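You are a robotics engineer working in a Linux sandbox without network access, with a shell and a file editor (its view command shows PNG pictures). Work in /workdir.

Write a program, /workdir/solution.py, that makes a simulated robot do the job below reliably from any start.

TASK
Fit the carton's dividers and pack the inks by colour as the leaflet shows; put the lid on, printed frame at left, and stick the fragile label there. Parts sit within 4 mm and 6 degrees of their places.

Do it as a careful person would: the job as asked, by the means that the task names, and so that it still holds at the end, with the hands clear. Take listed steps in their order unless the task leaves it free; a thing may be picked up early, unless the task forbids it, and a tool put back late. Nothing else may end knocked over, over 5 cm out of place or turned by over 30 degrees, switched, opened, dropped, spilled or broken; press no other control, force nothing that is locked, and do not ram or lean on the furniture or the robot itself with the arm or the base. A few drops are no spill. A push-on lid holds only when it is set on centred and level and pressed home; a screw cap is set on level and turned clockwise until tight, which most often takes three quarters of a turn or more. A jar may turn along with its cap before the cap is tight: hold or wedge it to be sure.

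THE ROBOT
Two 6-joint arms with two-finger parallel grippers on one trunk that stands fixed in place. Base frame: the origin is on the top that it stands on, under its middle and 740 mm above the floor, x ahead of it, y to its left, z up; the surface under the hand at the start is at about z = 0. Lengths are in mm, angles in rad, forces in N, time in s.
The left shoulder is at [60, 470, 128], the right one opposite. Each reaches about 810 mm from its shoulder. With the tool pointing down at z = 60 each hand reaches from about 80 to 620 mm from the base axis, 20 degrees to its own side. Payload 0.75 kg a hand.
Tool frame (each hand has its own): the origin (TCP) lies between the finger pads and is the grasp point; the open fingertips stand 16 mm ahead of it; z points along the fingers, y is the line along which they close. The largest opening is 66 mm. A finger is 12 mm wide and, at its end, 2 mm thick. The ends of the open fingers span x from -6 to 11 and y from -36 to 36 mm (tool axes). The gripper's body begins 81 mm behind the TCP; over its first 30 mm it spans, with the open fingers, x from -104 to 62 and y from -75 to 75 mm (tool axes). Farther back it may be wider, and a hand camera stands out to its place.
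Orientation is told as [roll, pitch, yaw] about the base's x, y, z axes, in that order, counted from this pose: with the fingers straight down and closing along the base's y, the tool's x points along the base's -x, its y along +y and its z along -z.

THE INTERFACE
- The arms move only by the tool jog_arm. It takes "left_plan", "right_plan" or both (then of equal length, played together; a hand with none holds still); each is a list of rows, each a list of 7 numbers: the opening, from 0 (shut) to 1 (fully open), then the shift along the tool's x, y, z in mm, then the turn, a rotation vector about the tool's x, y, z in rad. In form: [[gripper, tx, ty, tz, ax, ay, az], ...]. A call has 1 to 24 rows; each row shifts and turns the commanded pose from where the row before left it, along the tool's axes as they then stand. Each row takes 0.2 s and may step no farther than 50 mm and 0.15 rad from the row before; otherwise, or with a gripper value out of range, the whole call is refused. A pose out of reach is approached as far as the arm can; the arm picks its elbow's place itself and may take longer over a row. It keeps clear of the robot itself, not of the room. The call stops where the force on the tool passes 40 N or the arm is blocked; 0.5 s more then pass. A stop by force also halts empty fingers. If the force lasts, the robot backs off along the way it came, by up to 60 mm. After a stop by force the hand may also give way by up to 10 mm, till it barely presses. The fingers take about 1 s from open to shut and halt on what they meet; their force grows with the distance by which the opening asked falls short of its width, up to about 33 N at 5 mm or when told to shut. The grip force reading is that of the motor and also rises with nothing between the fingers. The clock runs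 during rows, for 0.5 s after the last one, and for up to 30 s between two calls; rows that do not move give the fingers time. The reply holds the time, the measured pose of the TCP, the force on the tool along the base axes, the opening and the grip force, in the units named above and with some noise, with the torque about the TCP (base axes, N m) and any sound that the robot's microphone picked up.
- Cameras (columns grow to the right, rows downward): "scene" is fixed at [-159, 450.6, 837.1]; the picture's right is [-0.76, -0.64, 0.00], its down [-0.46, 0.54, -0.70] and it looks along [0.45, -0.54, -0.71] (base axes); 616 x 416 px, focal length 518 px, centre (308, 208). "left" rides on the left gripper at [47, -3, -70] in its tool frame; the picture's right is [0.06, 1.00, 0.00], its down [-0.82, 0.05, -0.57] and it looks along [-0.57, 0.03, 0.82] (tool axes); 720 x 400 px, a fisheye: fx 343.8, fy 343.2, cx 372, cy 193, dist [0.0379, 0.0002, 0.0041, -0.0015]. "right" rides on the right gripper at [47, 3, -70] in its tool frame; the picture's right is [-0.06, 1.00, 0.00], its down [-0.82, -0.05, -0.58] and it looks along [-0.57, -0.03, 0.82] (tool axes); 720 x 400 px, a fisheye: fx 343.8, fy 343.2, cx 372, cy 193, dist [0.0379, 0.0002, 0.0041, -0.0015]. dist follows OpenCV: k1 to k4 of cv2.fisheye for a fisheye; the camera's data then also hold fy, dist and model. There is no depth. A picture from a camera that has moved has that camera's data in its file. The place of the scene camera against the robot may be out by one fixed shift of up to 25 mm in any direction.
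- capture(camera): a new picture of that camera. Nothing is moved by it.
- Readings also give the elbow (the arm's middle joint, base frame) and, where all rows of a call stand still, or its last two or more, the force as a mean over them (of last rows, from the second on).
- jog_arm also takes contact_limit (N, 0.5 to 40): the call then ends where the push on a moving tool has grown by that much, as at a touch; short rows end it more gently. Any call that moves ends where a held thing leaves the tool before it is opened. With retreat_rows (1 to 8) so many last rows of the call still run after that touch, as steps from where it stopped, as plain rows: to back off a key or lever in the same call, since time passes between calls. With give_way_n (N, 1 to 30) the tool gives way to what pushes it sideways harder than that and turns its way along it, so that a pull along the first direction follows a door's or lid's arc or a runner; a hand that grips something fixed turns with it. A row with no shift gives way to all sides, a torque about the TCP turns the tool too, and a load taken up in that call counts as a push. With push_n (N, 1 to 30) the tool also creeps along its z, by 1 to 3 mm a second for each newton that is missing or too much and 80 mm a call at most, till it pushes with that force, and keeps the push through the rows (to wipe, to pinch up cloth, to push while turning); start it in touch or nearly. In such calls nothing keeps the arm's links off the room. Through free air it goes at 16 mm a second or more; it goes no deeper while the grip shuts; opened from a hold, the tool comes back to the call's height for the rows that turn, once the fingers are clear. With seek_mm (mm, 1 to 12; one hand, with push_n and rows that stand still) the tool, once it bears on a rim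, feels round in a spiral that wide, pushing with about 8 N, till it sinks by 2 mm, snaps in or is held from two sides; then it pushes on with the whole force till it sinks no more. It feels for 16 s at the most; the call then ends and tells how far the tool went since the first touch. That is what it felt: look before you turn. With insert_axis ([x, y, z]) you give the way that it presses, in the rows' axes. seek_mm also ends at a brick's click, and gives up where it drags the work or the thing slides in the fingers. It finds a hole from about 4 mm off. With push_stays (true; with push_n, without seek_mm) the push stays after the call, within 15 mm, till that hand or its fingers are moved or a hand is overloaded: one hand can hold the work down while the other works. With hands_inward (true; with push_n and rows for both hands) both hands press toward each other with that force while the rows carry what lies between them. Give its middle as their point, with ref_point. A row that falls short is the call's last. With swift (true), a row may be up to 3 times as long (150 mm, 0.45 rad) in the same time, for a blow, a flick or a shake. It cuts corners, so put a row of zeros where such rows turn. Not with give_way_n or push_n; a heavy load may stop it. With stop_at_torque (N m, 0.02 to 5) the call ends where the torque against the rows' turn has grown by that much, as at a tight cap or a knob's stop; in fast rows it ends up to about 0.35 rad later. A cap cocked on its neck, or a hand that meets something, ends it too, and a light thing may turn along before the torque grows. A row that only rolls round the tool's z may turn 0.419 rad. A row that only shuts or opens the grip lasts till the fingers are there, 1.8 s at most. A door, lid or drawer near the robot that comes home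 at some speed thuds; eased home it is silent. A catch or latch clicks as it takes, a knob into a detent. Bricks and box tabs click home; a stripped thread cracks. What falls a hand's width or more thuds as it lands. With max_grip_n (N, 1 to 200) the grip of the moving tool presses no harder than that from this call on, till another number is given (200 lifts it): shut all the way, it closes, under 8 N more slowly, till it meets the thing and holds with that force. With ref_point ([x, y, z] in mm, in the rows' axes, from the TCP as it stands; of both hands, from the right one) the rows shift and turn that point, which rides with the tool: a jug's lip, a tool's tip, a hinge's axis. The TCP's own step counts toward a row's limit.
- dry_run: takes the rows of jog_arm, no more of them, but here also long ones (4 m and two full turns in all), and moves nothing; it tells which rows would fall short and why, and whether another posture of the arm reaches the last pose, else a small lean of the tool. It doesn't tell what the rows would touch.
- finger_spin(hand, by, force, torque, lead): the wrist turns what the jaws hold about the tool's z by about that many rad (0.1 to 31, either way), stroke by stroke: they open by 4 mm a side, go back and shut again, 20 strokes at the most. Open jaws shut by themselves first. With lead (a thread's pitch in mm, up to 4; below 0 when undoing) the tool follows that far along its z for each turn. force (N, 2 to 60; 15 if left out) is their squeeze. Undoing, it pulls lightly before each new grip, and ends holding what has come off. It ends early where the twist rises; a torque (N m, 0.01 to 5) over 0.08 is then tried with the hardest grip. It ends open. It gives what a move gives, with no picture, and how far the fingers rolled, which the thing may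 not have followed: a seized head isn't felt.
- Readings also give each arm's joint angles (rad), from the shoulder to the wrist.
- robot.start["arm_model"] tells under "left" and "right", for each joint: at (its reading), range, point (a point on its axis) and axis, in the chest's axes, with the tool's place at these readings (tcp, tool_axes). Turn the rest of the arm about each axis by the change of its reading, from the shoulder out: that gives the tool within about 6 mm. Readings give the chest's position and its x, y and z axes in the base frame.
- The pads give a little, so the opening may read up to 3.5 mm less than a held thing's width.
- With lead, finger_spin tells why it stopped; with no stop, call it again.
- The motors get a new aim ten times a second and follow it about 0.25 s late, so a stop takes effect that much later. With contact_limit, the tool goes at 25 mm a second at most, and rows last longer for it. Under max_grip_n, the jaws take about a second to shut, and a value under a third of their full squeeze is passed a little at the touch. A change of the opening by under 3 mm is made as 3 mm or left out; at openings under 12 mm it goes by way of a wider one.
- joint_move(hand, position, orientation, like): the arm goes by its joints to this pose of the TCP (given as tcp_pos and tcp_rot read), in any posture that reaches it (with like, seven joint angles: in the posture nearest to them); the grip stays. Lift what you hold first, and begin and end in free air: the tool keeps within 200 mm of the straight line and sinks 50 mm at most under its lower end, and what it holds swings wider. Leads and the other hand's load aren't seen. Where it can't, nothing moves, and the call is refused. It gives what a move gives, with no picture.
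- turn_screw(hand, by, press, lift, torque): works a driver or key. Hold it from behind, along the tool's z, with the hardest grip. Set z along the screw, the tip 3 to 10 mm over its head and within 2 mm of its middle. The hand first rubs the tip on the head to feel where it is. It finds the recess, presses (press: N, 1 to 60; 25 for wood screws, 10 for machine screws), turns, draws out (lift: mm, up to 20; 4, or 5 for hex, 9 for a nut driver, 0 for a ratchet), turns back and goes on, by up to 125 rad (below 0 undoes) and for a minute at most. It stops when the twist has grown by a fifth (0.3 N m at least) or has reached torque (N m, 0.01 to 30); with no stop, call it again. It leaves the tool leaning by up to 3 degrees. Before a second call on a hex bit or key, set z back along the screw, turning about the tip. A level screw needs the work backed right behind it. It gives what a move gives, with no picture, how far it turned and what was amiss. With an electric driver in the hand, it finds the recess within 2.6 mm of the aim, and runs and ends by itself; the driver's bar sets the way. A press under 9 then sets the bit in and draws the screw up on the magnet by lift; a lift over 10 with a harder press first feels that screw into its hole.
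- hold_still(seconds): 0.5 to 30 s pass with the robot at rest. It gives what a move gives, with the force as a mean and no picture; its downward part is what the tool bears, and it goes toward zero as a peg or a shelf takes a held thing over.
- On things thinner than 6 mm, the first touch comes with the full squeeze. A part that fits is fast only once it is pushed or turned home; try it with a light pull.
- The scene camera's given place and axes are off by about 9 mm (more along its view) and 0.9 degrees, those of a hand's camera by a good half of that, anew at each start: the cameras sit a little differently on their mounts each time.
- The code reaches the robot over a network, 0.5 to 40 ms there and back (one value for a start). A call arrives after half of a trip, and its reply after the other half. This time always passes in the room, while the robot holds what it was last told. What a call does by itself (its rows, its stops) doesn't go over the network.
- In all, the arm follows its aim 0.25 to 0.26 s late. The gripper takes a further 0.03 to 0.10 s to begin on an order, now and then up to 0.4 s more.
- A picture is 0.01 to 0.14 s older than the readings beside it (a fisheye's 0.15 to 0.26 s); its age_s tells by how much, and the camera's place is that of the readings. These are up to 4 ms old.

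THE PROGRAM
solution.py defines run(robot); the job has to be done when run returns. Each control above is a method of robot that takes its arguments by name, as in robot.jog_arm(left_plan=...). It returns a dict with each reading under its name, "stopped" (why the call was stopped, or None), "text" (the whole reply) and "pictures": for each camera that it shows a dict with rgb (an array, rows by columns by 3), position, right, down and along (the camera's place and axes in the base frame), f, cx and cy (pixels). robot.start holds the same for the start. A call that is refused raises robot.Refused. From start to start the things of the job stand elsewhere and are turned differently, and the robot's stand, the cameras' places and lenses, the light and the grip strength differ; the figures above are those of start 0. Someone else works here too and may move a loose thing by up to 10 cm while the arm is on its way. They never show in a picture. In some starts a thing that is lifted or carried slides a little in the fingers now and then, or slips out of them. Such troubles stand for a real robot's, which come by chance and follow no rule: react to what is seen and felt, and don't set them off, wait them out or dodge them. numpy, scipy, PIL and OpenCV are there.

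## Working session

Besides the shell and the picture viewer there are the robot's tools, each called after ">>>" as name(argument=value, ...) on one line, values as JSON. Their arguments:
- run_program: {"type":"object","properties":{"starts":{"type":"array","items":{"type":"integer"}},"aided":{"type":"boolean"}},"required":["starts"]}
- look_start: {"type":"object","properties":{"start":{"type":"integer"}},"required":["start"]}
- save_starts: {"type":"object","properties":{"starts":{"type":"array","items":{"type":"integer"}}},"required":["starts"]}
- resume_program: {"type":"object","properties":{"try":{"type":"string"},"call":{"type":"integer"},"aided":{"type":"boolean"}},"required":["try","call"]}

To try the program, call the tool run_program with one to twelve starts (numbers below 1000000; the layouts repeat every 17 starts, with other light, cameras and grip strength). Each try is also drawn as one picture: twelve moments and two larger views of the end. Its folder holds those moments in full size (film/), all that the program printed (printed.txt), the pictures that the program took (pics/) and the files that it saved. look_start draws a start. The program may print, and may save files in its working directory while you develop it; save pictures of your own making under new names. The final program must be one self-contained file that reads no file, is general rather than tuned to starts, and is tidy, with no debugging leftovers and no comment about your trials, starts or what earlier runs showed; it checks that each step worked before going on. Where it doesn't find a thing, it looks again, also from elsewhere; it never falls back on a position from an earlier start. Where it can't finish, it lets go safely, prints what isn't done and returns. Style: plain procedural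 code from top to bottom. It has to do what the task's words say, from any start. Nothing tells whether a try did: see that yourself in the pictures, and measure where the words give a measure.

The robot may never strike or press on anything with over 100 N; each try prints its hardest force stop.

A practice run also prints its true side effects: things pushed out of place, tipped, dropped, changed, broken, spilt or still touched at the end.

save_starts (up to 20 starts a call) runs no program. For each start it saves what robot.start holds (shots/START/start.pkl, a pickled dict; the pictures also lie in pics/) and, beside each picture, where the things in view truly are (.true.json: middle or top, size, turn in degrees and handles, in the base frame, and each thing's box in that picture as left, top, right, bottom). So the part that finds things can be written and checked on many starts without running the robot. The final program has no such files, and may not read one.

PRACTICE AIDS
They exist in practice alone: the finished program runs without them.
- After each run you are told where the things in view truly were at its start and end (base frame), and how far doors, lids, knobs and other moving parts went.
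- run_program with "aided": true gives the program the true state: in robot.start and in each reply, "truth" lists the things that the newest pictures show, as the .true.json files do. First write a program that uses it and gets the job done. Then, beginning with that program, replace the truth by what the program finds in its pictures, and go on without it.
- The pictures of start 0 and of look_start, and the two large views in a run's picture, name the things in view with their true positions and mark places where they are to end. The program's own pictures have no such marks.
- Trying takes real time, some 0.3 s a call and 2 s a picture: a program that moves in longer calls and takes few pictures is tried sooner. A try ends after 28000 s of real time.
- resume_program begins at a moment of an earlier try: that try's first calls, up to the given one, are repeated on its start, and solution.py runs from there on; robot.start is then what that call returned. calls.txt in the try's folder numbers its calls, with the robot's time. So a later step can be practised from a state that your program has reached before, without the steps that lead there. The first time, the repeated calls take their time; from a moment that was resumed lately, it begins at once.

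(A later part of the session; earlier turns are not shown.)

```bash
cd /workdir && cat src/30_cal.py src/40_plan.py
```

```text
# ---------------------------------------------------------------- calibration

def misfit(sighting, expected):
    """A sighting's distance from the pose expected in the camera's frame, in standard deviations."""
    if "weight" not in sighting:
        turn = sighting["seen_as"][:3, :3].T
        sway = np.r_[np.cross(inv(sighting["seen_as"])[:3, 3], turn.T).T, turn] * 0.002
        sighting["weight"] = inv(np.linalg.cholesky(sighting["covariance"] + sway @ sway.T + np.diag([0.3] * 3 + [4e-6] * 3)))
    return sighting["weight"] @ twist(inv(sighting["seen_as"]) @ expected)


def calibrate(sightings, marks):
    """Finds the arms' errors, and the places of the things in marks, that agree best with all sightings."""
    before = [thing["pose"] for thing in marks]

    def residuals(values):
        for hand, errors in zip(SIDE, np.split(values[:36], 2)):
            arms[hand]["errors"] = errors * ERROR_SPREAD
        for thing, old, (x, y, yaw) in zip(marks, before, values[36:].reshape(-1, 3)):
            thing["pose"] = old @ upright(10 * x, 10 * y, 0, 0.05 * yaw)
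        found = [values[:36], 0.1 * values[36:]]
        for sighting in sightings:
            shot = sighting["shot"]
            if sighting["thing"]["kind"] == "fingers":
                expected = inv(mount(shot["hand"], arms[shot["hand"]]["errors"]))
            else:
                expected = inv(camera(shot)) @ sighting["thing"]["pose"]
            found.append(misfit(sighting, expected))
        return np.concatenate(found)

    values = np.r_[arms["left"]["errors"] / ERROR_SPREAD, arms["right"]["errors"] / ERROR_SPREAD, np.zeros(3 * len(marks))]
    for loss in ("soft_l1", "cauchy"):
        values = least_squares(residuals, values, loss=loss, f_scale=2.5, max_nfev=12, ftol=1e-3).x
    return residuals(values)[len(values):].reshape(-1, 6)


def sight_fingers(shots):
    """The fingers stand still in a hand's pictures, so they show cleanly in the mean of these."""
    hand = shots[0]["hand"]
    image = np.minimum(np.mean([shot["lens"]["rgb"] for shot in shots], 0), 90).astype(np.float32)
    shot = dict(shots[0], image=image, free=np.pad(np.ones_like(image[3:-3, 3:-3, 0]), 3))
    fingers = {"kind": "fingers", "opening": shot["opening"]}
    return sight(shot, fingers, inv(mount(hand, arms[hand]["errors"])), (7, 7, 7, 0.02, 0.02, 0.02))


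# ---------------------------------------------------------------- keeping track of the things

def quality(sighting):
    """The share of a sighting's edge points that fit, marked down if little of the thing shows."""
    return sighting["fit"] * min(1, sighting["share"] / 0.45) if sighting else 0


def sight_at(shot, thing, place, doubt=3.0):
    """A sighting of a thing that stands upright near that place, or None."""
    return sight(shot, thing, inv(camera(shot)) @ place, (doubt, doubt, 1.5, 0.01, 0.01, doubt / 100), 0.005)


def standing(sightings, near):
    """The upright pose, as high as near, that agrees best with the sightings."""
    def residuals(values):
        return np.concatenate([misfit(sighting, inv(camera(sighting["shot"])) @ near @ upright(*values[:2], 0, values[2]))
                               for sighting in sightings] + [[values[2]]])
    x, y, yaw = least_squares(residuals, np.zeros(3), loss="soft_l1", f_scale=2.5).x
    return near @ upright(x, y, 0, yaw)


def put_at(thing, place):
    """Notes a thing's new pose; what sits in it goes along."""
    thing["pose"] = place
    for other in things:
        if other.get("holder") is thing:
            put_at(other, place @ other["seat"])


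def refresh(shot, thing, least):
    """Finds a thing in a picture: where it was, with at least that quality, or else clearly nearby.
    Tells whether that worked."""
    place, sighting = thing["pose"], sight_at(shot, thing, thing["pose"])
    first = quality(sighting)  # DEV
    if quality(sighting) < 0.85:
        other_place = search([shot], thing, place[:2, 3], (230, 230))
        other = sight_at(shot, thing, other_place, 5)
        if quality(other) > quality(sighting) + 0.08:
            place, sighting = other_place, other
    log("      refresh", thing["name"], "%.2f %.2f" % (first, quality(sighting)), "moved %.1f" % (distance(standing([sighting], place), thing["pose"]) if sighting else -1))
    if quality(sighting) < (least if distance(place, thing["pose"]) < 15 else 0.75):
        return False
    put_at(thing, standing([sighting], place))
    return True


def has_tipped(shot, thing):
    """Looks for a bottle in its other posture, fallen or standing, and tells whether it is found so."""
    kind = thing["kind"]
    if "bottle" in kind:
        thing["kind"] = "fallen bottle" if kind == "bottle" else "bottle"
        if not refresh(shot, thing, 0.75):
            thing["kind"] = kind
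    return thing["kind"] != kind


def redness(sighting, points):
    """How much redder than its ground the print at these points of a thing is; None if they are hidden."""
    shot = sighting["shot"]
    pixels = project(shot["lens"], carried(sighting["seen_as"], points))
    if np.mean(sample(shot["free"], pixels)) < 0.9:
        return None
    colours = sample(shot["image"], pixels) + 8
    return np.diff(np.percentile(np.log(colours[..., 0] / colours[..., 1]), [25, 90]))[0]


def print_side(sighting):
    """Above zero if the thing's red print shows on the side where it belongs, below zero if on the other."""
    if sighting["thing"]["kind"] == "carton":
        points, out = grid(np.arange(-84, 80, 1.5), np.arange(6, 30, 1.5), -46.5)[..., [0, 2, 1]], np.array([0, -1, 0])
    else:
        points, out = grid(np.arange(46, 86, 2), np.arange(-20, 21, 2), 50), UP
    eye, total = inv(sighting["seen_as"])[:3, 3], 0
    for sign in (1, -1):
        turn = np.array([sign, sign, 1])
        sight_line = eye - points.mean((0, 1)) * turn
        red = redness(sighting, points * turn)
        if red is not None and sight_line @ (out * turn) > 0.2 * norm(sight_line):
            total += sign * np.clip(red / 0.04 - 2, -1, 1)
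    return total


def add_things(kind, colour, count, shots):
    """Enters the things of a kind that the pictures show best, and gives their sightings."""
    known, tried = len(things), []
    while len(tried) < count + 2 and sum(len(seen) > 3 for _, seen in tried) < count:
        thing = {"kind": kind, "colour": colour, "name": colour + " ink" if kind == "bottle" else kind}
        thing["pose"] = search(shots, thing)
        seen = [sight_at(shot, thing, thing["pose"], 5) for shot in shots]
        tried.append((thing, [sighting for sighting in seen if quality(sighting) > 0.85]))
        things.append(thing)
    world.setdefault("dbg", []).append([len(t[1]) for t in tried])
    best = [(thing, seen) for thing, seen in sorted(tried, key=lambda pair: -len(pair[1]))[:count] if seen]
    things[known:] = [thing for thing, _ in best]
    if len(best) < count:
        raise Stuck("not found: " + tried[0][0]["name"])
    for thing, seen in best:
        thing["pose"] = standing(seen, thing["pose"])
    return [sighting for _, seen in best for sighting in seen]


def take_pictures(shift):
    shots = []
    for hand, side in SIDE.items():
        for x, y, z, yaw, lean in SURVEY[hand]:
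            travel(hand, pointing((x + shift, y - side * shift, z), yaw - side * shift / 100, lean))
            shots.append(capture(hand))
        park(hand)
    return shots


def read_table(shots):
    """Calibrates both arms and finds every thing of the job."""
    things[:] = [{"kind": "trunk", "pose": np.eye(4)}]
    sightings = [sight_fingers([shot for shot in shots if shot["hand"] == hand]) for hand in SIDE]
    calibrate(sightings, [])
    carton, rough = {"kind": "carton", "colour": "card"}, []
    for shot in shots:
        place = search([develop(shot)], carton)
        sighting = sight(shot, carton, inv(camera(shot)) @ place, (8, 8, 3, 0.06, 0.06, 0.08), 0.08)
        if quality(sighting) > 0.88:
            rough.append(sighting)
            carton.setdefault("pose", place)
    if len({sighting["shot"]["hand"] for sighting in rough}) < 2:
        raise Stuck("not found: carton")
    calibrate(sightings + rough, [carton])

    for kind, colour in (("carton", "card"), ("rack", "card"), ("label", "red"), ("lid", "white")):
        sightings += add_things(kind, colour, 1, shots)
        world[kind] = things[-1]
    calibrate(sightings, things[1:])
    for thing in (world["carton"], world["lid"]):
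        thing["print"] = sum(print_side(sighting) for sighting in sightings if sighting["thing"] is thing)
        if thing["print"] < 0:
            thing["pose"] = thing["pose"] @ upright(0, 0, 0, np.pi)
    world["label"]["pose"] = facing_like(world["label"]["pose"], upright(0, 0, 0, -np.pi / 2))
    world["feeder"] = {"kind": "feeder", "holder": world["label"], "seat": upright(0, 46, -KINDS["label"]["foot"])}
    things.append(world["feeder"])
    put_at(world["label"], world["label"]["pose"])
    for _, y, length, _ in KINDS["rack"]["plan"]:
        kind = "long divider" if length > 100 else "short divider"
        things.append({"kind": kind, "name": kind, "colour": "card", "pose": world["rack"]["pose"] @ upright(0, y, 0)})
    for colour in INK:
        add_things("bottle", colour, 2, shots)
    world["mat"] = {"kind": "mat", "colour": "navy"}
    world["mat"]["pose"] = search(shots, world["mat"], world["carton"]["pose"][:2, 3], (200, 300))


# ---------------------------------------------------------------- choosing grips, places and viewpoints

def comfort(hand, tool, opening, others, via=None):
    """How well a tool pose, reached by way of another, suits: the room round the hand, less marks for strain.
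    Below -50 if it won't do."""
    q, above = readings_for(hand, tool), readings_for(hand, raised(tool, 10) if via is None else via)
    if not (within_limits(q) and within_limits(above) and within_limits(readings_for(hand, lifted(hand, tool, 175)))):
        return -1000
    centres, radii = hand_balls(tool, opening)
    room = min(np.min(gaps(centres, others) - radii), np.min(centres[:, 2] - radii))
    cramped = max(0, 6 - np.min(gaps(centres, [GUARD]) - radii))
    beyond = np.max(centres[:, 0] + radii - 0.4 * centres[:, 2] - FAR_EDGE)
    strain = 30 * max(0, 0.9 - above[2]) + 15 * max(0, 0.45 - abs(q[4])) + 0.3 * abs(q[5]) + 2 * abs(q[3])
    return min(room, 12) - 100 * (room < 0) - np.clip(beyond / 4, 0, 12) - 2.5 * cramped - strain


def gripping(point, yaw, lean, roll=0.0):
    """Tool pose with the middle of the pads at that point."""
    return pointing(point, yaw, lean) @ pose(turn=(0, 0, roll)) @ pose(-PAD)


def grips(kind):
    """The ways to handle a thing: tool poses in its own frame for taking and for putting it, and a mark for
    awkwardness. The label is pinched by a free corner, and laid with its far part touching down first."""
    both = (0, np.pi)
    if kind == "label":
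        return [(gripping((-13 * side, -27, 0), side * (yaw - np.pi / 2) + np.pi / 2, lean, roll),
                 gripping((-10.5 * side, -27, 12), side * (yaw - np.pi / 2) + np.pi / 2, 1.15, roll), 4 * yaw + 40 * (1.4 - lean))
                for side in (1, -1) for yaw in (0.3, 0.55, 0.8, 1.05) for lean in (1.4, 1.22) for roll in (-np.pi / 2, np.pi / 2)]
    if kind == "bottle":
        ways = [((0, 0, 68), 0, lean) for lean in (-0.4, 0, 0.2, 0.4, 0.6)]
    elif kind == "fallen bottle":
        return [(gripping((29, 0, 19), yaw, lean * way),) * 2 + (10 * abs(lean - 0.7),)
                for yaw, way in ((0, -1), (np.pi, 1)) for lean in (-0.4, 0, 0.25, 0.5, 0.75)]
    elif kind == "long divider":
        ways = [((0, 0, 37), 0, lean) for lean in (0.3, 0.6)]
    elif kind == "short divider":
        ways = [((x, 0, 38), 0, lean) for x in (-21, 21) for lean in (0, 0.3, 0.6)]
    elif kind == "lid":
        ways = [((x, 0, 68), yaw, lean) for x in (0, -16, 16) for yaw in both for lean in (0, 0.25, 0.5, 0.75)]
    else:
        ways = [((0, y, 45), yaw, lean) for y in (-45, 45) for yaw in both for lean in (0, 0.3, 0.6)]
    return [(gripping(*way), gripping(*way), 8 * abs(way[2]) + abs(way[0][0]) / 4) for way in ways]


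def alike(kind):
    """The turns after which a thing looks the same."""
    count = 18 if "bottle" in kind else 2 if "divider" in kind else 1
    frame = ON_ITS_SIDE if kind == "fallen bottle" else np.eye(4)
    return [frame @ upright(0, 0, 0, 2 * np.pi * k / count) @ inv(frame) for k in range(count)]


def way_in(way, goal):
    """The poses by which a thing comes to its goal."""
    return [raised(goal @ pose((x, 0, 0), (0, -tilt, 0)), z) for x, z, tilt in way]


def putting_comfort(hand, thing, goal, grip):
    kind, tool = KINDS[thing["kind"]], raised(goal @ grip, 5 if thing["kind"] == "label" else 0)
    return comfort(hand, tool, kind["width"] + 10, apart_from(thing), way_in(kind["way_in"], goal)[0] @ grip)


def choose(thing, goal):
    """The best hand and grip for bringing a thing to a goal, and which way round to count it at both ends.
    Grips like those that have failed on it are marked down."""
    kind, best = KINDS[thing["kind"]], {"mark": -50}
    others, turns = [other for other in things if other is not thing], alike(thing["kind"])
    for hand in SIDE:
        for grip, putting_grip, awkward in grips(thing["kind"]):
            tools = [thing["pose"] @ turn @ grip for turn in turns]
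            taking = [comfort(hand, tool, gape(thing), others, raised(tool, kind["rise"]))
                      - 6 * sum(distance(tool, failed) < 25 for failed in thing.get("failed", [])) for tool in tools]
            if max(taking) < -50:
                continue
            putting = [putting_comfort(hand, thing, goal @ turn, putting_grip) for turn in turns]
            mark = max(taking) + max(putting) - awkward
            if mark > best["mark"]:
                best = {"mark": mark, "thing": thing, "hand": hand, "grip": grip, "putting grip": putting_grip,
                        "turn from": turns[np.argmax(taking)], "turn to": turns[np.argmax(putting)]}
    return best


def gape(thing):
    """How wide the fingers open to take a thing."""
    return KINDS[thing["kind"]]["width"] + (16 if thing["kind"] == "label" else 24)


def room_for(thing, place, others):
    """How far from the others a thing would stand at a place."""
    _, _, length, width, rounding, _ = KINDS[thing["kind"]]["bodies"][0]
    foot = grid(np.linspace(-0.5, 0.5, 9) * length, np.linspace(-0.5, 0.5, 5) * width, 0)
    return gaps(carried(place, foot), others).min() - rounding


def carton_goal():
    """Where to pack the carton: on the mat, its print toward the robot, clear of things, in easy reach of both
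    arms, and where it leaves the way to the label open once its lid is on."""
    carton, lid, (mat_x, mat_y) = world["carton"], world["lid"], world["mat"]["pose"][:2, 3]
    places = [upright(mat_x + x, mat_y + y, 3, -np.pi / 2) for x in (-35, -20, -5, 10) for y in range(-80, 81, 10)]
    marks = [min(room_for(carton, place, apart_from(carton)), 25) - norm(place[:2, 3] - (260, -15)) / 8 for place in places]
    everything = list(things)
    for k, place in enumerate(places):
        closed = dict(lid, pose=raised(place, LID_SEAT))
        things[:] = [things[0], world["rack"], world["label"], world["feeder"]]
        marks[k] += max(choose(lid, closed["pose"])["mark"], -10) / 3
        things.append(closed)
        marks[k] += choose(world["label"], label_goal(closed))["mark"]
    things[:] = everything
    return places[np.argmax(marks)]


def label_goal(lid):
    return lid["pose"] @ upright(FRAME_X, 0, LID[2])


def free_places(thing, room):
    """The poses on the table in which a thing would have that much room all round, the nearest first."""
    others = apart_from(thing) + [world["mat"], GUARD]
    places = [upright(x, y, 0, yaw) for x in range(140, 441, 30) for y in range(-460, 221, 30) for yaw in np.arange(8) * np.pi / 4]
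    return sorted((place for place in places if room_for(thing, place, others) > room), key=lambda place: distance(place, thing["pose"]))


def stopover(thing, goal):
    """A free place on the table to which a thing can be brought, and from there on to its goal."""
    best = (-50, None)
    for place in free_places(thing, 12):
        start, thing["pose"] = thing["pose"], place
        onward = choose(thing, goal)["mark"]
        thing["pose"] = start
        if onward > best[0]:
            best = max(best, (min(onward, choose(thing, place)["mark"]), place), key=lambda pair: pair[0])
        if best[0] > 8:
            break
    if best[1] is None:
        raise Stuck("no grip reaches the " + thing["name"])
    return best[1]


def viewpoint(hand, point, reach, yaw, lean):
    """The tool pose from which the camera sees a point between the open fingers, that far away."""
    return pointing(point, yaw, lean) @ pose(-carried(mount(hand, arms[hand]["errors"]), reach * np.array([0, -0.1, 1])))


def look_at(hand, thing, yaw=None):
    """Finds a thing anew from close by; failing that, from farther off and from other sides. Gives the picture."""
    kind = KINDS[thing["kind"]]
    point = carried(thing["pose"], UP * kind["bodies"][-1][5] * 0.8)
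    yaw = heading(tool_now(hand)) + np.pi if yaw is None else yaw
    arms[hand]["opening"] = FULL_OPENING
    for reach, side in ((kind["view"], 0), (290, 0), (290, 1.6), (330, -1.6), (330, np.pi)):
        ways = [(turn, lean) for turn in np.radians(np.arange(-180, 180, 20)) for lean in (0, 0.25, 0.5)]
        tools = [viewpoint(hand, point, reach, yaw + side + turn, lean) for turn, lean in ways]
        marks = [comfort(hand, tool, FULL_OPENING, things) - 5 * abs(turn) - 14 * lean for tool, (turn, lean) in zip(tools, ways)]
        if max(marks) > -50 and travel(hand, tools[np.argmax(marks)]):
            shot = develop(capture(hand))
            keep("look", shot, thing)
            if refresh(shot, thing, 0.62) or has_tipped(shot, thing):
                thing["seen by"] = hand
                return shot
    raise Stuck("lost sight of the " + thing["name"])


def watch(hand, point, reach, attempt=0):
    """Takes a picture, from the side, of what the other hand does at that point; each attempt from another angle."""
    yaws = np.roll((1.0, 1.2, 1.4, 1.7, 2.0, 0.6), 3 * (attempt % 2))
    posts = [viewpoint(hand, point, reach, SIDE[hand] * yaw, lean) for yaw in yaws for lean in (0.5, 0.35)]
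    marks = [comfort(hand, post, FULL_OPENING, things) + min(0, hand_gap(post, tool_now(OTHER[hand])) - 40) - k
             for k, post in enumerate(posts)]
    arms[hand]["opening"] = FULL_OPENING
    if max(marks) > -50 and distance(tool_now(hand), posts[np.argmax(marks)]) > 15:
        travel(hand, posts[np.argmax(marks)], make_way=False)
    return develop(capture(hand))
```

```bash
cd /workdir && cat src/50_do.py
```

```text
# ---------------------------------------------------------------- taking and putting

def is_still_there(hand, thing):
    """Checks, just before a grip, that the thing has not been moved since it was looked at."""
    shot = watch(OTHER[hand], thing["pose"][:3, 3], 220) if thing["kind"] == "label" else develop(capture(hand))
    keep("hover", shot, thing)
    sighting = sight_at(shot, thing, thing["pose"], 2)
    log("      hover", thing["name"], sighting and ("%.2f %.2f" % (sighting["fit"], sighting["share"]), twist(inv(thing["pose"]) @ standing([sighting], thing["pose"]))[[0, 1, 5]] * (1, 1, 57)))
    return bool(sighting) and sighting["fit"] > 0.55 and distance(standing([sighting], thing["pose"]), thing["pose"]) < 6


def close_on(plan):
    """Brings the open fingers round the thing and shuts them. Tells whether they hold it."""
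    hand, thing, kind = plan["hand"], plan["thing"], KINDS[plan["thing"]["kind"]]
    target = thing["pose"] @ plan["turn from"] @ plan["grip"]
    ready, arms[hand]["opening"] = target @ pose((0, 0, -33)), gape(thing)
    if not (travel(hand, ready, kind["carry"] if thing["kind"] == "label" else 130) and is_still_there(hand, thing)):
        return False
    approach(hand, ready, target)
    miss = twist(inv(target) @ tool_now(hand))
    if np.all(np.abs(miss[:3]) < (4, 5, 5)):
        width = set_fingers(hand, 0, max_grip_n=kind["squeeze"])
        log("take", thing["name"], hand, "mark %.0f lean %.1f" % (plan["mark"], np.arccos(-plan["grip"][2, 2])), width, miss[:3])
        if 0.4 * kind["width"] - 0.3 < width < kind["width"] + 2.5:
            plan.update(held=inv(plan["putting grip"] @ pose((miss[0], 0, miss[2]), (0, miss[4], 0))), width=width)
            return True
        set_fingers(hand, gape(thing))
    log("NOTE miss", miss)
    slide(hand, ready)
    return False


def take(thing, goal):
    """Grips a thing so that it can be brought to a goal, and lifts it. Gives the plan, with the thing's pose
    in the tool frame."""
    kind = thing["kind"]
    for _ in range(8):
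        plan, before = choose(thing, goal), thing["pose"]
        if "hand" in plan:
            target = before @ plan["turn from"] @ plan["grip"]
            look_at(plan["hand"], thing, SIDE[plan["hand"]] * 1.2 if kind == "label" else heading(target) + np.pi)
        else:
            move(thing, stopover(thing, goal))
        if thing["kind"] != kind:
            raise Slipped(thing["seen by"])
        if "hand" not in plan or distance(thing["pose"], before) > 10:
            log("MOVED", thing["name"], before[:2, 3], thing["pose"][:2, 3])
        elif close_on(plan):
            plan["from"], arms[plan["hand"]]["holds"] = thing["pose"], plan
            thing.pop("holder", None)
            slide(plan["hand"], raised(tool_now(plan["hand"]), KINDS[kind]["rise"]), 8)
            return plan
        else:
            log("RETAKE", thing["name"])
            thing.setdefault("failed", []).append(target)
    raise Stuck("could not grip the " + thing["name"])


def bring(plan, way, goal):
    """Carries the held thing to where its way into a goal begins. Tells whether it got there."""
    return travel(plan["hand"], way_in(way, goal)[0] @ inv(plan["held"]), KINDS[plan["thing"]["kind"]]["carry"])


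def lower(plan, way, goal):
    """Lowers the held thing into its goal, till it is pressed down there or rests on something else.
    Gives the height at which it stays."""
    hand = plan["hand"]
    tools = [place @ inv(plan["held"]) for place in way_in(way, goal) + [raised(goal, -7)]]
    for start, end in zip(tools, tools[1:]):
        if not approach(hand, start, end, 0.7 if start is tools[0] else 0):
            break
        if start is tools[0]: log("      e0", (tool_now(hand) - end)[:3, 3])  # DEV
    height = (tool_now(hand) @ plan["held"] - goal)[2, 3]
    log("   lower", "end", (tool_now(hand) @ plan["held"] - goal)[:2, 3], "height %.1f" % height)
    ease(hand)
    return height


def let_go(hand):
    kind, arms[hand]["holds"] = arms[hand]["holds"]["thing"]["kind"], None
    set_fingers(hand, KINDS[kind]["width"] + 10)
    slide(hand, raised(tool_now(hand), 28))


def put_down(plan, place, turn):
    """Stands the held thing at a place outside the carton, and lets go of it."""
    for sidestep in SIDESTEPS[2:]:
        goal = pose((*sidestep, 0)) @ place @ turn
        if not bring(plan, SET_DOWN, goal):
            raise Stuck("could not put the " + plan["thing"]["name"] + " down")
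        if lower(plan, SET_DOWN, goal) < 10:
            break
    let_go(plan["hand"])
    put_at(plan["thing"], place)


def recover(hand, thing):
    """Finds a thing that has slipped out of a hand or fallen over."""
    plan, arms[hand]["holds"] = arms[hand]["holds"], None
    log("SLIPPED", thing["name"], plan and ((tool_now(hand) @ plan["held"])[:3, 3], plan["from"][:3, 3]))
    if plan and thing["kind"] != "label":
        lost_at = tool_now(hand) @ plan["held"]
        put_at(thing, upright(*lost_at[:2, 3], KINDS[thing["kind"]]["foot"], heading(lost_at)))
        truth_dump()
    look_at(hand, thing)


def move(thing, goal):
    """Stands a thing elsewhere on the table."""
    for _ in range(3):
        try:
            plan = take(thing, goal)
            put_down(plan, goal, plan["turn to"])
        except Slipped as slip:
            recover(slip.args[0], thing)
            continue
        look_at(plan["hand"], thing)
        probe(plan, "done")
        if norm((thing["pose"] - goal)[:2, 3]) < 30:
            return
    raise Stuck("could not move the " + thing["name"])


def stand_up(bottle):
    """Stands a fallen bottle on its foot again, at a place nearby that has room for a leaning hand."""
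    places = (free_places(bottle, 40) or free_places(bottle, 10) or [bottle["pose"]])[:160:8]
    goal = max((place @ inv(ON_ITS_SIDE) for place in places), key=lambda goal: choose(bottle, goal)["mark"])
    plan = take(bottle, goal)
    put_down(plan, goal, plan["turn to"])
    bottle.update(kind="bottle", pose=goal @ ON_ITS_SIDE)


# ---------------------------------------------------------------- fitting things in

def measure_held(plan, shot, eye):
    """Finds how a divider or the lid sits in the fingers. Eye is the tool's pose in the camera's frame."""
    thing, guess = plan["thing"], eye @ plan["held"]
    if "divider" in thing["kind"]:
        face = grid(np.linspace(-30, 30, 12), np.linspace(12, 30, 4), 0)[..., [0, 2, 1]].reshape(-1, 3)
        shot = likeness(shot, project(shot["lens"], carried(guess, face)))
        thing = {**thing, "gripped at": inv(plan["held"])[0, 3]}
    sighting = sight(shot, thing, guess, (3, 1, 5, 0.01, 0.08, 0.01))
    log("      in hand %.2f" % quality(sighting), sighting and twist(inv(guess) @ sighting["seen_as"]) * (1, 1, 1, 57, 57, 57))
    if quality(sighting) > 0.5:
        plan["held"] = inv(eye) @ sighting["seen_as"]


def measure_label(plan, shot, eye):
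    """Finds how the label sits in the fingers. On its way it stands out flat, in the plane of the pads."""
    grip, corner = plan["grip"], carried(plan["grip"], PAD)
    level = gripping(corner, np.arctan2(grip[1, 2], grip[0, 2]), np.pi / 2, np.sign(grip[2, 1]) * np.pi / 2)
    sighting = sight(shot, plan["thing"], eye @ inv(level), (5, 5, 3, 0.05, 0.05, 0.08))
    if quality(sighting) < 0.4:
        raise Slipped(plan["hand"])
    off = level @ inv(eye) @ sighting["seen_as"]
    shift = (plan["putting grip"] @ inv(level))[:3, :3] @ (carried(off, corner) - corner)
    log("      in hand %.2f" % quality(sighting), shift, np.degrees(heading(off)), "azimuth", np.arctan2(grip[1, 2], grip[0, 2]))
    plan["held"] = inv(plan["putting grip"]) @ upright(*corner + shift, heading(off)) @ pose(-corner)


def observe(plan, base, attempt):
    """Lets the free hand look at the held thing over its base, and notes where the two truly are.
    Tells whether the base is still about where it was."""
    hand, kind, before = plan["hand"], plan["thing"]["kind"], base["pose"]
    shot = watch(OTHER[hand], carried(before, UP * 60), 290, attempt)
    keep("watch", shot, base, plan)
    if not refresh(shot, base, 0.45):
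        look_at(OTHER[hand], base)
        return False
    seen, shifted = base["pose"], distance(base["pose"], before)
    put_at(base, seen @ plan.setdefault("bias", inv(seen) @ before if shifted < 4 else np.eye(4)))
    if shifted < 12 and kind != "bottle":
        eye = inv(camera(shot)) @ seen @ inv(base["pose"]) @ tool_now(hand)
        probe(plan, "before")
        (measure_label if kind == "label" else measure_held)(plan, shot, eye)
    return shifted < 12


def hover(plan, base, seat):
    """Holds the thing over its seat, wherever the base has got to. Tells whether the hand can go on from there."""
    def reaches():
        return putting_comfort(plan["hand"], plan["thing"], base["pose"] @ seat @ plan["turn to"], inv(plan["held"])) > -125

    for attempt in range(4):
        if not (reaches() and bring(plan, KINDS[plan["thing"]["kind"]]["way_in"], base["pose"] @ seat @ plan["turn to"])):
            break
        if observe(plan, base, attempt):
            return reaches()
        log("MOVED", base["name"], base["pose"][:2, 3])
    return False


def insert(plan, seat):
    """Lowers the held thing into its seat in the carton, trying again where it comes down on a rim.
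    A bottle may have swung in the fingers then, so it is soon given up to be gripped anew."""
    carton, is_bottle = world["carton"], plan["thing"]["kind"] == "bottle"
    for sidestep in SIDESTEPS[:2] if is_bottle else SIDESTEPS:
        if not hover(plan, carton, seat):
            break
        probe(plan, "over")
        goal = pose((*sidestep, 0)) @ carton["pose"] @ seat @ plan["turn to"]
        if lower(plan, KINDS[plan["thing"]["kind"]]["way_in"], goal) < (15 if is_bottle else 9):
            return True
        log("BLOCKED", plan["thing"]["name"])
        probe(plan, "blocked")
        slide(plan["hand"], raised(tool_now(plan["hand"]), 25), 8)
    return False


def is_seated(hand, thing, base):
    """Whether the thing is seen within 4 mm and 6 degrees of its seat; in doubt the hand looks from other sides."""
    top, yaw = UP * KINDS[thing["kind"]]["bodies"][-1][5], heading(tool_now(hand)) + np.pi
    for turn in (0, 1.2, -1.2):
        shot = look_at(hand, base, yaw + turn)
        keep("seated", shot, thing)
        expected = inv(camera(shot)) @ thing["pose"]
        sighting = sight(shot, thing, expected, (2, 2, 5, 0.03, 0.03, 0.02))
        log("      seated %.2f" % quality(sighting), sighting and twist(inv(expected) @ sighting["seen_as"]) * (1, 1, 1, 57, 57, 57))
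        if quality(sighting) > 0.55:
            off = inv(expected) @ sighting["seen_as"]
            if np.abs(carried(off, top) - top).max() < 4 and norm(twist(off)[3:]) < np.radians(6):
                return True
        log("NOTE doubt", thing["name"])
    return False


def fit_in(thing, seat):
    """Brings a thing to its seat in the carton, and checks that it sits there."""
    carton = world["carton"]
    for _ in range(7):
        try:
            if thing["kind"] == "fallen bottle":
                stand_up(thing)
            hand = choose(thing, carton["pose"] @ seat).get("hand", "left")
            if carton["seen by"] != hand:
                look_at(hand, carton)
            plan = take(thing, carton["pose"] @ seat)
            if not insert(plan, seat):
                log("NOTE put back", thing["name"])
                put_down(plan, plan["from"], plan["turn from"])
                continue
        except Slipped as slip:
            recover(slip.args[0], thing)
            continue
        let_go(plan["hand"])
        thing.update(holder=carton, seat=seat @ plan["turn to"])
        put_at(carton, carton["pose"])
        seated = is_seated(plan["hand"], thing, thing if thing["kind"] == "lid" else carton)
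        probe(plan, "done")
        if seated:
            return
        log("UNSEATED", thing["name"])
    raise Stuck("could not fit the " + thing["name"])
```

```bash
cd /workdir && cat src/60_label.py src/90_run.py src/95_dev.py
```

```text
# ---------------------------------------------------------------- the label

def fingertip(point, yaw, lean):
    """Tool pose with the tip of the shut fingers at that point."""
    return pointing(point, yaw, lean) @ pose((-3.5, 0, -15.5))


def pressing(hand, goal, spots, leans):
    """The handiest tool poses, all turned alike, for pressing on these spots of the label beside the other hand."""
    others, other_tool = apart_from(world["label"]), tool_now(OTHER[hand])
    ways = [[goal @ fingertip((x, y, 0), yaw, lean) for x, y in spots]
            for yaw in np.radians(np.arange(0, 360, 30)) for lean in leans]
    return max(ways, key=lambda tools: min(comfort(hand, raised(tool, 8), 0, others) + min(hand_gap(tool, other_tool, 6), 15)
                                           for tool in tools))


def lay_label():
    """Takes the label from its feeder and holds it down in the lid's frame. Gives the plan."""
    label, lid = world["label"], world["lid"]
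    for _ in range(3):
        try:
            plan = take(label, label_goal(lid))
            probe(plan, "lifted")
            if not hover(plan, lid, inv(lid["pose"]) @ label_goal(lid)):
                break
            approach(plan["hand"], *(place @ inv(plan["held"]) for place in way_in(KINDS["label"]["way_in"], label_goal(lid))))
            return plan
        except Slipped as slip:
            recover(slip.args[0], label)
    raise Stuck("could not bring the label to the lid")


def stick_label():
    """One hand lays the label in the lid's frame, the other pins it while the first lets go, then presses it all over."""
    label, lid, plan = world["label"], world["lid"], lay_label()
    hand, helper, goal, tool = plan["hand"], OTHER[plan["hand"]], label_goal(lid), tool_now(plan["hand"])
    del world["feeder"]["holder"]
    log("   laid", twist(inv(goal) @ tool @ plan["held"]) * (1, 1, 1, 57, 57, 57))
    pin, = pressing(helper, goal, [(-0.6 * carried(plan["grip"], PAD)[0], 10)], (0.35, 0.55))
    arms[helper]["opening"] = 0
    if not travel(helper, raised(pin, 33), 150, make_way=False):
        raise Stuck("could not pin the label")
    approach(helper, raised(pin, 33), raised(pin, 10))
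    slide(helper, raised(pin, -6), 4, 0)
    log("   pin", (tool_now(helper) - pin)[:3, 3])
    arms[hand]["holds"] = None
    set_fingers(hand, 6)
    back = -tool[:3, 2] * (1, 1, 0) / norm(tool[:2, 2])
    slide(hand, pose(32 * back + UP) @ tool, 3, 0)
    slide(hand, pose(50 * back + 50 * UP) @ tool)
    slide(helper, raised(pin, 25))
    label.update(pose=goal, holder=lid, seat=inv(lid["pose"]) @ goal)
    park(hand)

    spots = sorted(((x, y) for x in (-11, 3, 17) for y in range(-30, 31, 15)), key=lambda spot: np.hypot(*spot))
    for tool in pressing(helper, goal, spots, (0.1, 0.3)):
        slide(helper, raised(tool, 12))
        follow(helper, [raised(tool, z) for z in (6, 0, -6, -6, -6, 3, 12)])
    seated = is_seated(helper, label, lid)
    probe(plan, "done")
    if not seated:
        raise Stuck("the label does not sit in its frame")


# ---------------------------------------------------------------- the job

def survey():
    for shift in (0, 20, -20):
        shots = take_pictures(shift)
        dump("survey", shots)
        try:
            return read_table(shots)
        except Stuck as trouble:
            print("Looking again;", trouble)
    raise Stuck("the things of the job were not all found")


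def pack(undone):
    """Does the job step by step, and strikes each step off the list."""
    survey()
    log("survey", world["dbg"], world["carton"]["print"], world["lid"]["print"])
    checkpoint("survey")
    carton, lid = world["carton"], world["lid"]
    move(carton, carton_goal())
    long, *shorts = [thing for thing in things if "divider" in thing["kind"]]
    fit_in(long, upright(0, 0, FLOOR))
    for short, x in zip(shorts, (PITCH, 0, -PITCH)):
        fit_in(short, upright(x, 0, FLOOR, np.pi / 2))
    undone.remove("dividers")
    checkpoint("dividers")
    for row, y in ((BACK_ROW, 0.5), (FRONT_ROW, -0.5)):
        for k in (3, 2, 1, 0):
            loose = [thing for thing in things if thing["kind"] == "bottle" and thing["colour"] == row[k] and "holder" not in thing]
            fit_in(loose[0], upright((k - 1.5) * PITCH, y * PITCH, FLOOR))
    undone.remove("inks")
    checkpoint("bottles")
    fit_in(lid, upright(0, 0, LID_SEAT))
    things[:] = apart_from(carton) + [lid]
    undone.remove("lid")
    checkpoint("lid")
    stick_label()
    undone.remove("label")


def clear_away(robot):
    """Puts back whatever a hand still holds, and takes both hands out of the way."""
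    for hand in sorted(SIDE, key=lambda hand: not arms[hand]["holds"]):
        try:
            plan = arms[hand]["holds"]
            if plan:
                put_down(plan, plan["from"], plan["turn from"])
            park(hand)
        except (Stuck, Slipped, robot.Refused):
            print("The", hand, "hand could not be cleared away.")


def run(robot):
    dev_start(robot)
    world.update(robot=robot, reply=robot.start)
    for hand in SIDE:
        arms[hand] = {"errors": np.zeros(18), "gain": np.float32(1), "opening": FULL_OPENING, "holds": None,
                      "at": np.zeros(6), "way": np.zeros(6)}
        take_bearings(hand)
    undone = ["dividers", "inks", "lid", "label"]
    try:
        clear_away(robot)
        pack(undone)
    except (Stuck, Slipped, robot.Refused) as trouble:
        print("Not done:", ", ".join(undone), "-", trouble)
        log("STUCK", trouble)
    clear_away(robot)
    truth_dump()


# ---- DEV ONLY
import pickle, signal, time, copy
def dev_start(robot):
    signal.alarm(5000)
    np.set_printoptions(precision=1, suppress=True, linewidth=200)
    world["calls"] = 0
def log(*a):
    if "reply" in world and "robot" in world:
        with open("log.txt", "a") as f:
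            print("%5.0f" % world["reply"].get("clock", 0), *a, file=f)
def checkpoint(name):
    log("CHECK", name)
    pickle.dump(({k: v for k, v in world.items() if k not in ("robot", "reply")}, arms, things), open("state_%s.pkl" % name, "wb"))
NAMES = {"carton": "shallow carton", "lid": "carton lid", "label": "fragile label"}
def dump(name, data):
    data = {"shots": [dict(s, pic=s["lens"]) for s in data], "truth": world["robot"].start.get("truth")}
    pickle.dump(data, open("data.pkl", "wb"))
def keep(tag, shot, thing, plan=None):
    world["calls"] += 1
    pickle.dump(dict(shot={k: v for k, v in shot.items() if k not in ("image", "free")}, tag=tag, arms=arms, things=things, thing=thing, plan=plan,
                     tool=plan and tool_now(plan["hand"]), clock=world["reply"]["clock"]), open("k%03d_%s.pkl" % (world["calls"], tag), "wb"))
def truth_now():
    if not world["robot"].start.get("truth"):
        return []
    if world.get("tclock") != world["reply"]["clock"]:
        world["truth"], world["tclock"] = world["robot"].capture(camera="scene").get("truth") or [], world["reply"]["clock"]
    return world["truth"]
def truth_dump():
    T = truth_now()
    C = [t for t in T if t["name"] == "shallow carton"]
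    for t in T:
        if any(k in t["name"] for k in ("ink b", "divider", "carton", "label")):
            log("T", t["name"], t["centre"], t["yaw"], t["tilt"])
def probe(plan, tag):
    T = truth_now()
    if not T:
        return
    thing, hand = plan["thing"], plan["hand"]
    est = thing["pose"] if tag == "done" else tool_now(hand) @ plan["held"]
    name = NAMES.get(thing["kind"], thing["name"])
    U = [t for t in T if t["name"].startswith(name)]
    C = [t for t in T if t["name"] == "shallow carton"]
    if not U:
        return log("   ", tag, "not in view")
    u = min(U, key=lambda t: norm(carried(est, UP * t["size"][2] / 2) - t["centre"]))
    d = u["centre"] - carried(est, UP * u["size"][2] / 2)
    c = C[0]["centre"] - carried(world["carton"]["pose"], UP * 27.5) if C else np.zeros(3)
    log("   ", tag, "true-est", d - c, "yaw %.0f" % (0 if "ink" in name else wrapped(u["yaw"] - np.degrees(heading(est)), 180)), "tilt", u["tilt"], "| carton", c)

real_run = globals().get("run")
def run(robot):
    import traceback
    try:
        real_run(robot)
    except Exception as e:
        log("STUCK crash", repr(e)[:200]); log(traceback.format_exc()); print("CRASH", repr(e)[:80])
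```

```bash
cd /workdir && ls runs | tail -14 && cat dev/k.py dev/ed.py dev/sum.py
```

```text
030_start47
030_start50
031_start22
031_start30
031_start33
031_start35
031_start36
031_start37
031_start38
031_start39
031_start40
031_start42
031_start47
031_start50
__name__='x';exec(open('/workdir/dev/off.py').read())
for f in ('40_plan','50_do','60_label','95_dev'): exec(open(f'/workdir/src/{f}.py').read())
def kload(f):
    d=pickle.load(open(f,'rb'));arms.update(d['arms']);things[:]=d['things'];d['shot']=develop(d['shot']);return d
def kfiles(run,tag='',a=0,b=1e9):
    for f in sorted(glob.glob(f'/workdir/runs/{run}/k*{tag}.pkl')):
        d=kload(f)
        if a<=d['clock']<=b: d['file']=f;yield d
def around(d,point,w=100,h=70,z=3):
    u,v=pixels_of(d['shot'],np.array([point],float))[0].astype(int);im=np.pad(np.asarray(d['shot']['lens']['rgb']),((300,300),(300,300),(0,0)))
    im=cv2.resize(im[v+300-h:v+300+h,u+300-w:u+300+w][::-1,::-1],None,fx=z,fy=z,interpolation=cv2.INTER_CUBIC).copy()
    cv2.putText(im,'%d %s'%(d['clock'],d['tag']),(3,14),0,.5,(255,255,0),1);return im
def sub(f,a,b):
    f='/workdir/src/'+f;s=open(f).read(); assert s.count(a)==1,(f,a,s.count(a)); open(f,'w').write(s.replace(a,b))
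def func(f,name,new):
    import re
    f='/workdir/src/'+f;s=open(f).read();a=s.index('def %s('%name);m=re.search(r'\n\n\n(?=\S)',s[a:]);b=a+m.start() if m else len(s.rstrip('\n'))
    open(f,'w').write(s[:a]+new.strip('\n')+s[b:] if new else s[:a]+s[b:].lstrip('\n'))
import sys,glob,re,numpy as np
for d in sorted(glob.glob(f'/workdir/runs/{sys.argv[1]}_start*'),key=lambda d:int(d.split('start')[1])):
    try: L=open(d+'/log.txt').read().split('\n')
    except: print(d,'no log');continue
    ev=[];cur='';worst=0;q={}
    num=lambda s:[float(x) for x in re.findall(r'-?\d+\.?\d*',s)]
    for l in L:
        t,b=l[:5].strip(),l[6:].strip()
        if b.startswith('take'): cur=' '.join(b.split()[1:3]).replace(' left','').replace(' right','')
        if re.match('BLOCKED|MOVED|RETAKE|SLIPPED|STUCK|STOP|LYING|UNSEAT|NOTE',b): ev.append(t+':'+b[:int(sys.argv[2]) if sys.argv[2:] else 60])
        if b.startswith('done true'):
            v=num(b.split('|')[0])
            if max(map(abs,v[:3]))>2.6 or abs(v[3])>3 or v[4]>2: ev.append(t+':OFF %s %s'%(cur,v))
        if b.startswith('lower'):
            v=num(b.split('height')[1])[0]
            if 4<v<15: ev.append(t+':h %s %.0f'%(cur[:5],v))
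        if b.startswith('in hand'):
            v=num(b)
            if len(v)<4 or v[0]<.6 or max(map(abs,v[1:4]))>4: ev.append(t+':inhand %s %s'%(cur[:5],v[:4]))
        if b.startswith('refresh'):
            v=max(num(b.split('moved')[0]))
            if v<.66: ev.append(t+':q %s'%b[8:])
    T={l[8:].split(' [')[0]:num(l[8:]) for l in L if l[6:8]=='T '}
    e=''
    if 'carton lid' in T and 'fragile label' in T:
        a,b=T['carton lid'],T['fragile label'];y=np.radians(a[3]);r=np.array([[np.cos(y),np.sin(y)],[-np.sin(y),np.cos(y)]])@(np.array(b[:2])-a[:2])
        e='label %.1f %.1f z%.0f yaw %.0f lid z%.0f t%.0f'%(r[0]+66.2,r[1],b[2],b[3]-a[3],a[2],a[4])
    print(d.split('/')[-1],L[-2][:5].strip()+'s',e,'|','; '.join(ev))
```

```bash
cd /workdir && echo ---50; sed -n 1,60p runs/031_start50/log.txt | cut -c1-190; echo ---22; grep -n -B14 -A14 UNSEATED runs/031_start22/log.txt | head -80 | cut -c1-190
```

```text
---50
   85 survey [[12], [0, 11], [13], [4], [11, 5], [8, 11], [9, 10], [11, 8]] 8.0 5.0
   85 CHECK survey
  114       refresh carton 0.97 0.97 moved 0.3
  118       hover carton ('1.00 0.45', array([-0.2,  0.2, -0. ]))
  124 take carton left mark 23 lean 0.0 2.2 [0.3 1.2 3. ]
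  136       e0 [-0.7  0.2 -0.1]
  139    lower end [ 0.4 -0.9] height -0.9
  145       refresh carton 1.00 1.00 moved 0.8
  145     done true-est [0. 0. 0.] yaw -0 tilt 0 | carton [-1.2  0.4  0.5]
  148       refresh long divider 1.00 1.00 moved 1.9
  151       hover long divider ('0.96 0.65', array([-0.4,  0.3,  0.1]))
  157 take long divider left mark 17 lean 0.3 2.2 [ 0.3 -0.9 -0.3]
  166       refresh carton 0.99 0.99 moved 0.9
  166     before true-est [ 0.  -1.5  0.9] yaw -0 tilt 12 | carton [-1.2  0.4  0.5]
  166       in hand 0.71 [ 1.4  0.4  0.9 -0.  -0.2  0.2]
  166     over true-est [-0.3 -0.4 -0.2] yaw -0 tilt 12 | carton [-1.2  0.4  0.5]
  170       e0 [ 0.4  0.2 -0.1]
  178    lower end [1.1 1.6] height 31.5
  178 BLOCKED long divider
  178     blocked true-est [ 0.2  4.6 -4.2] yaw -0 tilt 17 | carton [-1.2  2.4 -0.5]
  182       refresh carton 0.84 0.84 moved 2.1
  182     before true-est [ 0.4  5.1 -6.5] yaw -0 tilt 7 | carton [-1.1  0.7  0.5]
  182       in hand 0.35 [ -8.4  -1.2 -12.3   0.3  10.1  -0.2]
  182     over true-est [ 0.4  5.1 -6.5] yaw -0 tilt 7 | carton [-1.1  0.7  0.5]
  186       e0 [-0.  -0.6 -0.2]
  193    lower end [2.4 3.2] height 32.0
  194 BLOCKED long divider
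  194     blocked true-est [ 0.7  5.7 -5.4] yaw 0 tilt 18 | carton [-1.1  0.7  0.5]
  197       refresh carton 0.86 0.86 moved 1.0
  197     before true-est [-0.1  4.3 -5.6] yaw -0 tilt 8 | carton [-1.1  1.4  0.5]
  197       in hand 0.26 [ -7.5  -1.4 -15.2   0.2   8.5  -0.3]
  197     over true-est [-0.1  4.3 -5.6] yaw -0 tilt 8 | carton [-1.1  1.4  0.5]
  201       e0 [-1.2  0.8  0.8]
  209    lower end [3.7 1.8] height 31.0
  210 BLOCKED long divider
  210     blocked true-est [ 0.4  5.9 -4.6] yaw -0 tilt 17 | carton [-1.1  1.4  0.5]
  213       refresh carton 0.90 0.90 moved 0.8
  213     before true-est [-0.   4.8 -5.8] yaw -0 tilt 7 | carton [-1.2  1.3  0.5]
  213       in hand 0.28 [ -0.6  -0.6 -18.6   0.1   8.   -0.1]
  213     over true-est [-0.   4.8 -5.8] yaw -0 tilt 7 | carton [-1.2  1.3  0.5]
  217       e0 [-0.3 -0.7 -0.5]
  225    lower end [3.2 2.2] height 22.0
  226 BLOCKED long divider
  226     blocked true-est [-0.2  7.2  5.1] yaw 0 tilt 18 | carton [-1.2  0.3 -0.5]
  230       refresh carton 0.98 0.98 moved 0.8
  230     before true-est [0.7 8.4 3.1] yaw -0 tilt 8 | carton [-1.3  0.2  0.5]
  230       in hand 0.26 [-7.7 -1.3 -9.1  0.2  3.2 -0.2]
  230     over true-est [0.7 8.4 3.1] yaw -0 tilt 8 | carton [-1.3  0.2  0.5]
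  233       e0 [-0.1 -0.3  0.5]
  242    lower end [ 2.6 -0.4] height 21.3
  243 BLOCKED long divider
  243     blocked true-est [0.2 7.3 5.2] yaw -0 tilt 17 | carton [-1.3  0.2  0.5]
  246       refresh carton 0.97 0.97 moved 0.9
  246     before true-est [0.8 8.4 2.9] yaw -0 tilt 7 | carton [-1.3  0.4  0.5]
  246       in hand 0.28 [ -6.3  -1.  -10.2   0.2   3.3  -0.3]
  246     over true-est [0.8 8.4 2.9] yaw -0 tilt 7 | carton [-1.3  0.4  0.5]
  250       e0 [ 0.6 -0.3  0.5]
  259    lower end [1.2 1.8] height 21.5
  259 BLOCKED long divider
  259     blocked true-est [0.5 8.  4.6] yaw -0 tilt 17 | carton [-1.3  0.4  0.5]
---22
53-  311       in hand 0.75 [ 0.5 -0.5  0.6 -0.1 -0.3  0.1]
54-  311     over true-est [ 0.4 -0.3 -0.9] yaw -0 tilt 1 | carton [-0.3 -1.5  0.5]
55-  315       e0 [ 1.6 -0.9  0.1]
56-  323    lower end [0.  0.5] height 1.6
57-  329       refresh carton 1.00 1.00 moved 0.4
58-  329       seated 0.75 [-0.6 -0.2 -4.7  0.1  0.4 -0.2]
59-  329 NOTE doubt short divider
60-  345       refresh carton 1.00 1.00 moved 0.4
61-  345       seated 0.75 [-3.3  0.5  2.3 -0.2 -1.2 -0.4]
62-  345 NOTE doubt short divider
63-  353       refresh carton 1.00 1.00 moved 0.1
64-  353       seated 0.82 [-4.  -0.2 -0.8  0.2 -0.6  0.3]
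65-  353 NOTE doubt short divider
66-  353     done true-est [ 0.1 -1.   0.5] yaw -0 tilt 0 | carton [-0.4 -1.1  0.5]
67:  353 UNSEATED short divider
68-  358       refresh short divider 0.75 0.83 moved 114.8
69-  358 MOVED short divider [269.3 -75.9] [ 320.4 -116.8]
70-  363       refresh short divider 0.96 0.96 moved 6.8
71-  364       hover short divider ('0.73 1.00', array([5.5, 0.7, 0. ]))
72-  370 take short divider right mark 9 lean 0.0 1.8 [-0.1 -1.  -0.6]
73-  382       refresh carton 0.19 0.35 moved 97.0
74-  389       refresh carton 0.15 0.15 moved 15.7
75-  391       refresh carton 0.14 0.14 moved 15.0
76-  394       refresh carton 0.12 0.12 moved 8.7
77-  397       refresh carton 0.01 0.01 moved 1.4
78-  401       refresh carton 0.03 0.03 moved 6.1
79-  401 STUCK lost sight of the carton
80-  409       e0 [ 1.3 -0.4  0.3]
81-  412    lower end [0.9 0.5] height -1.1
```

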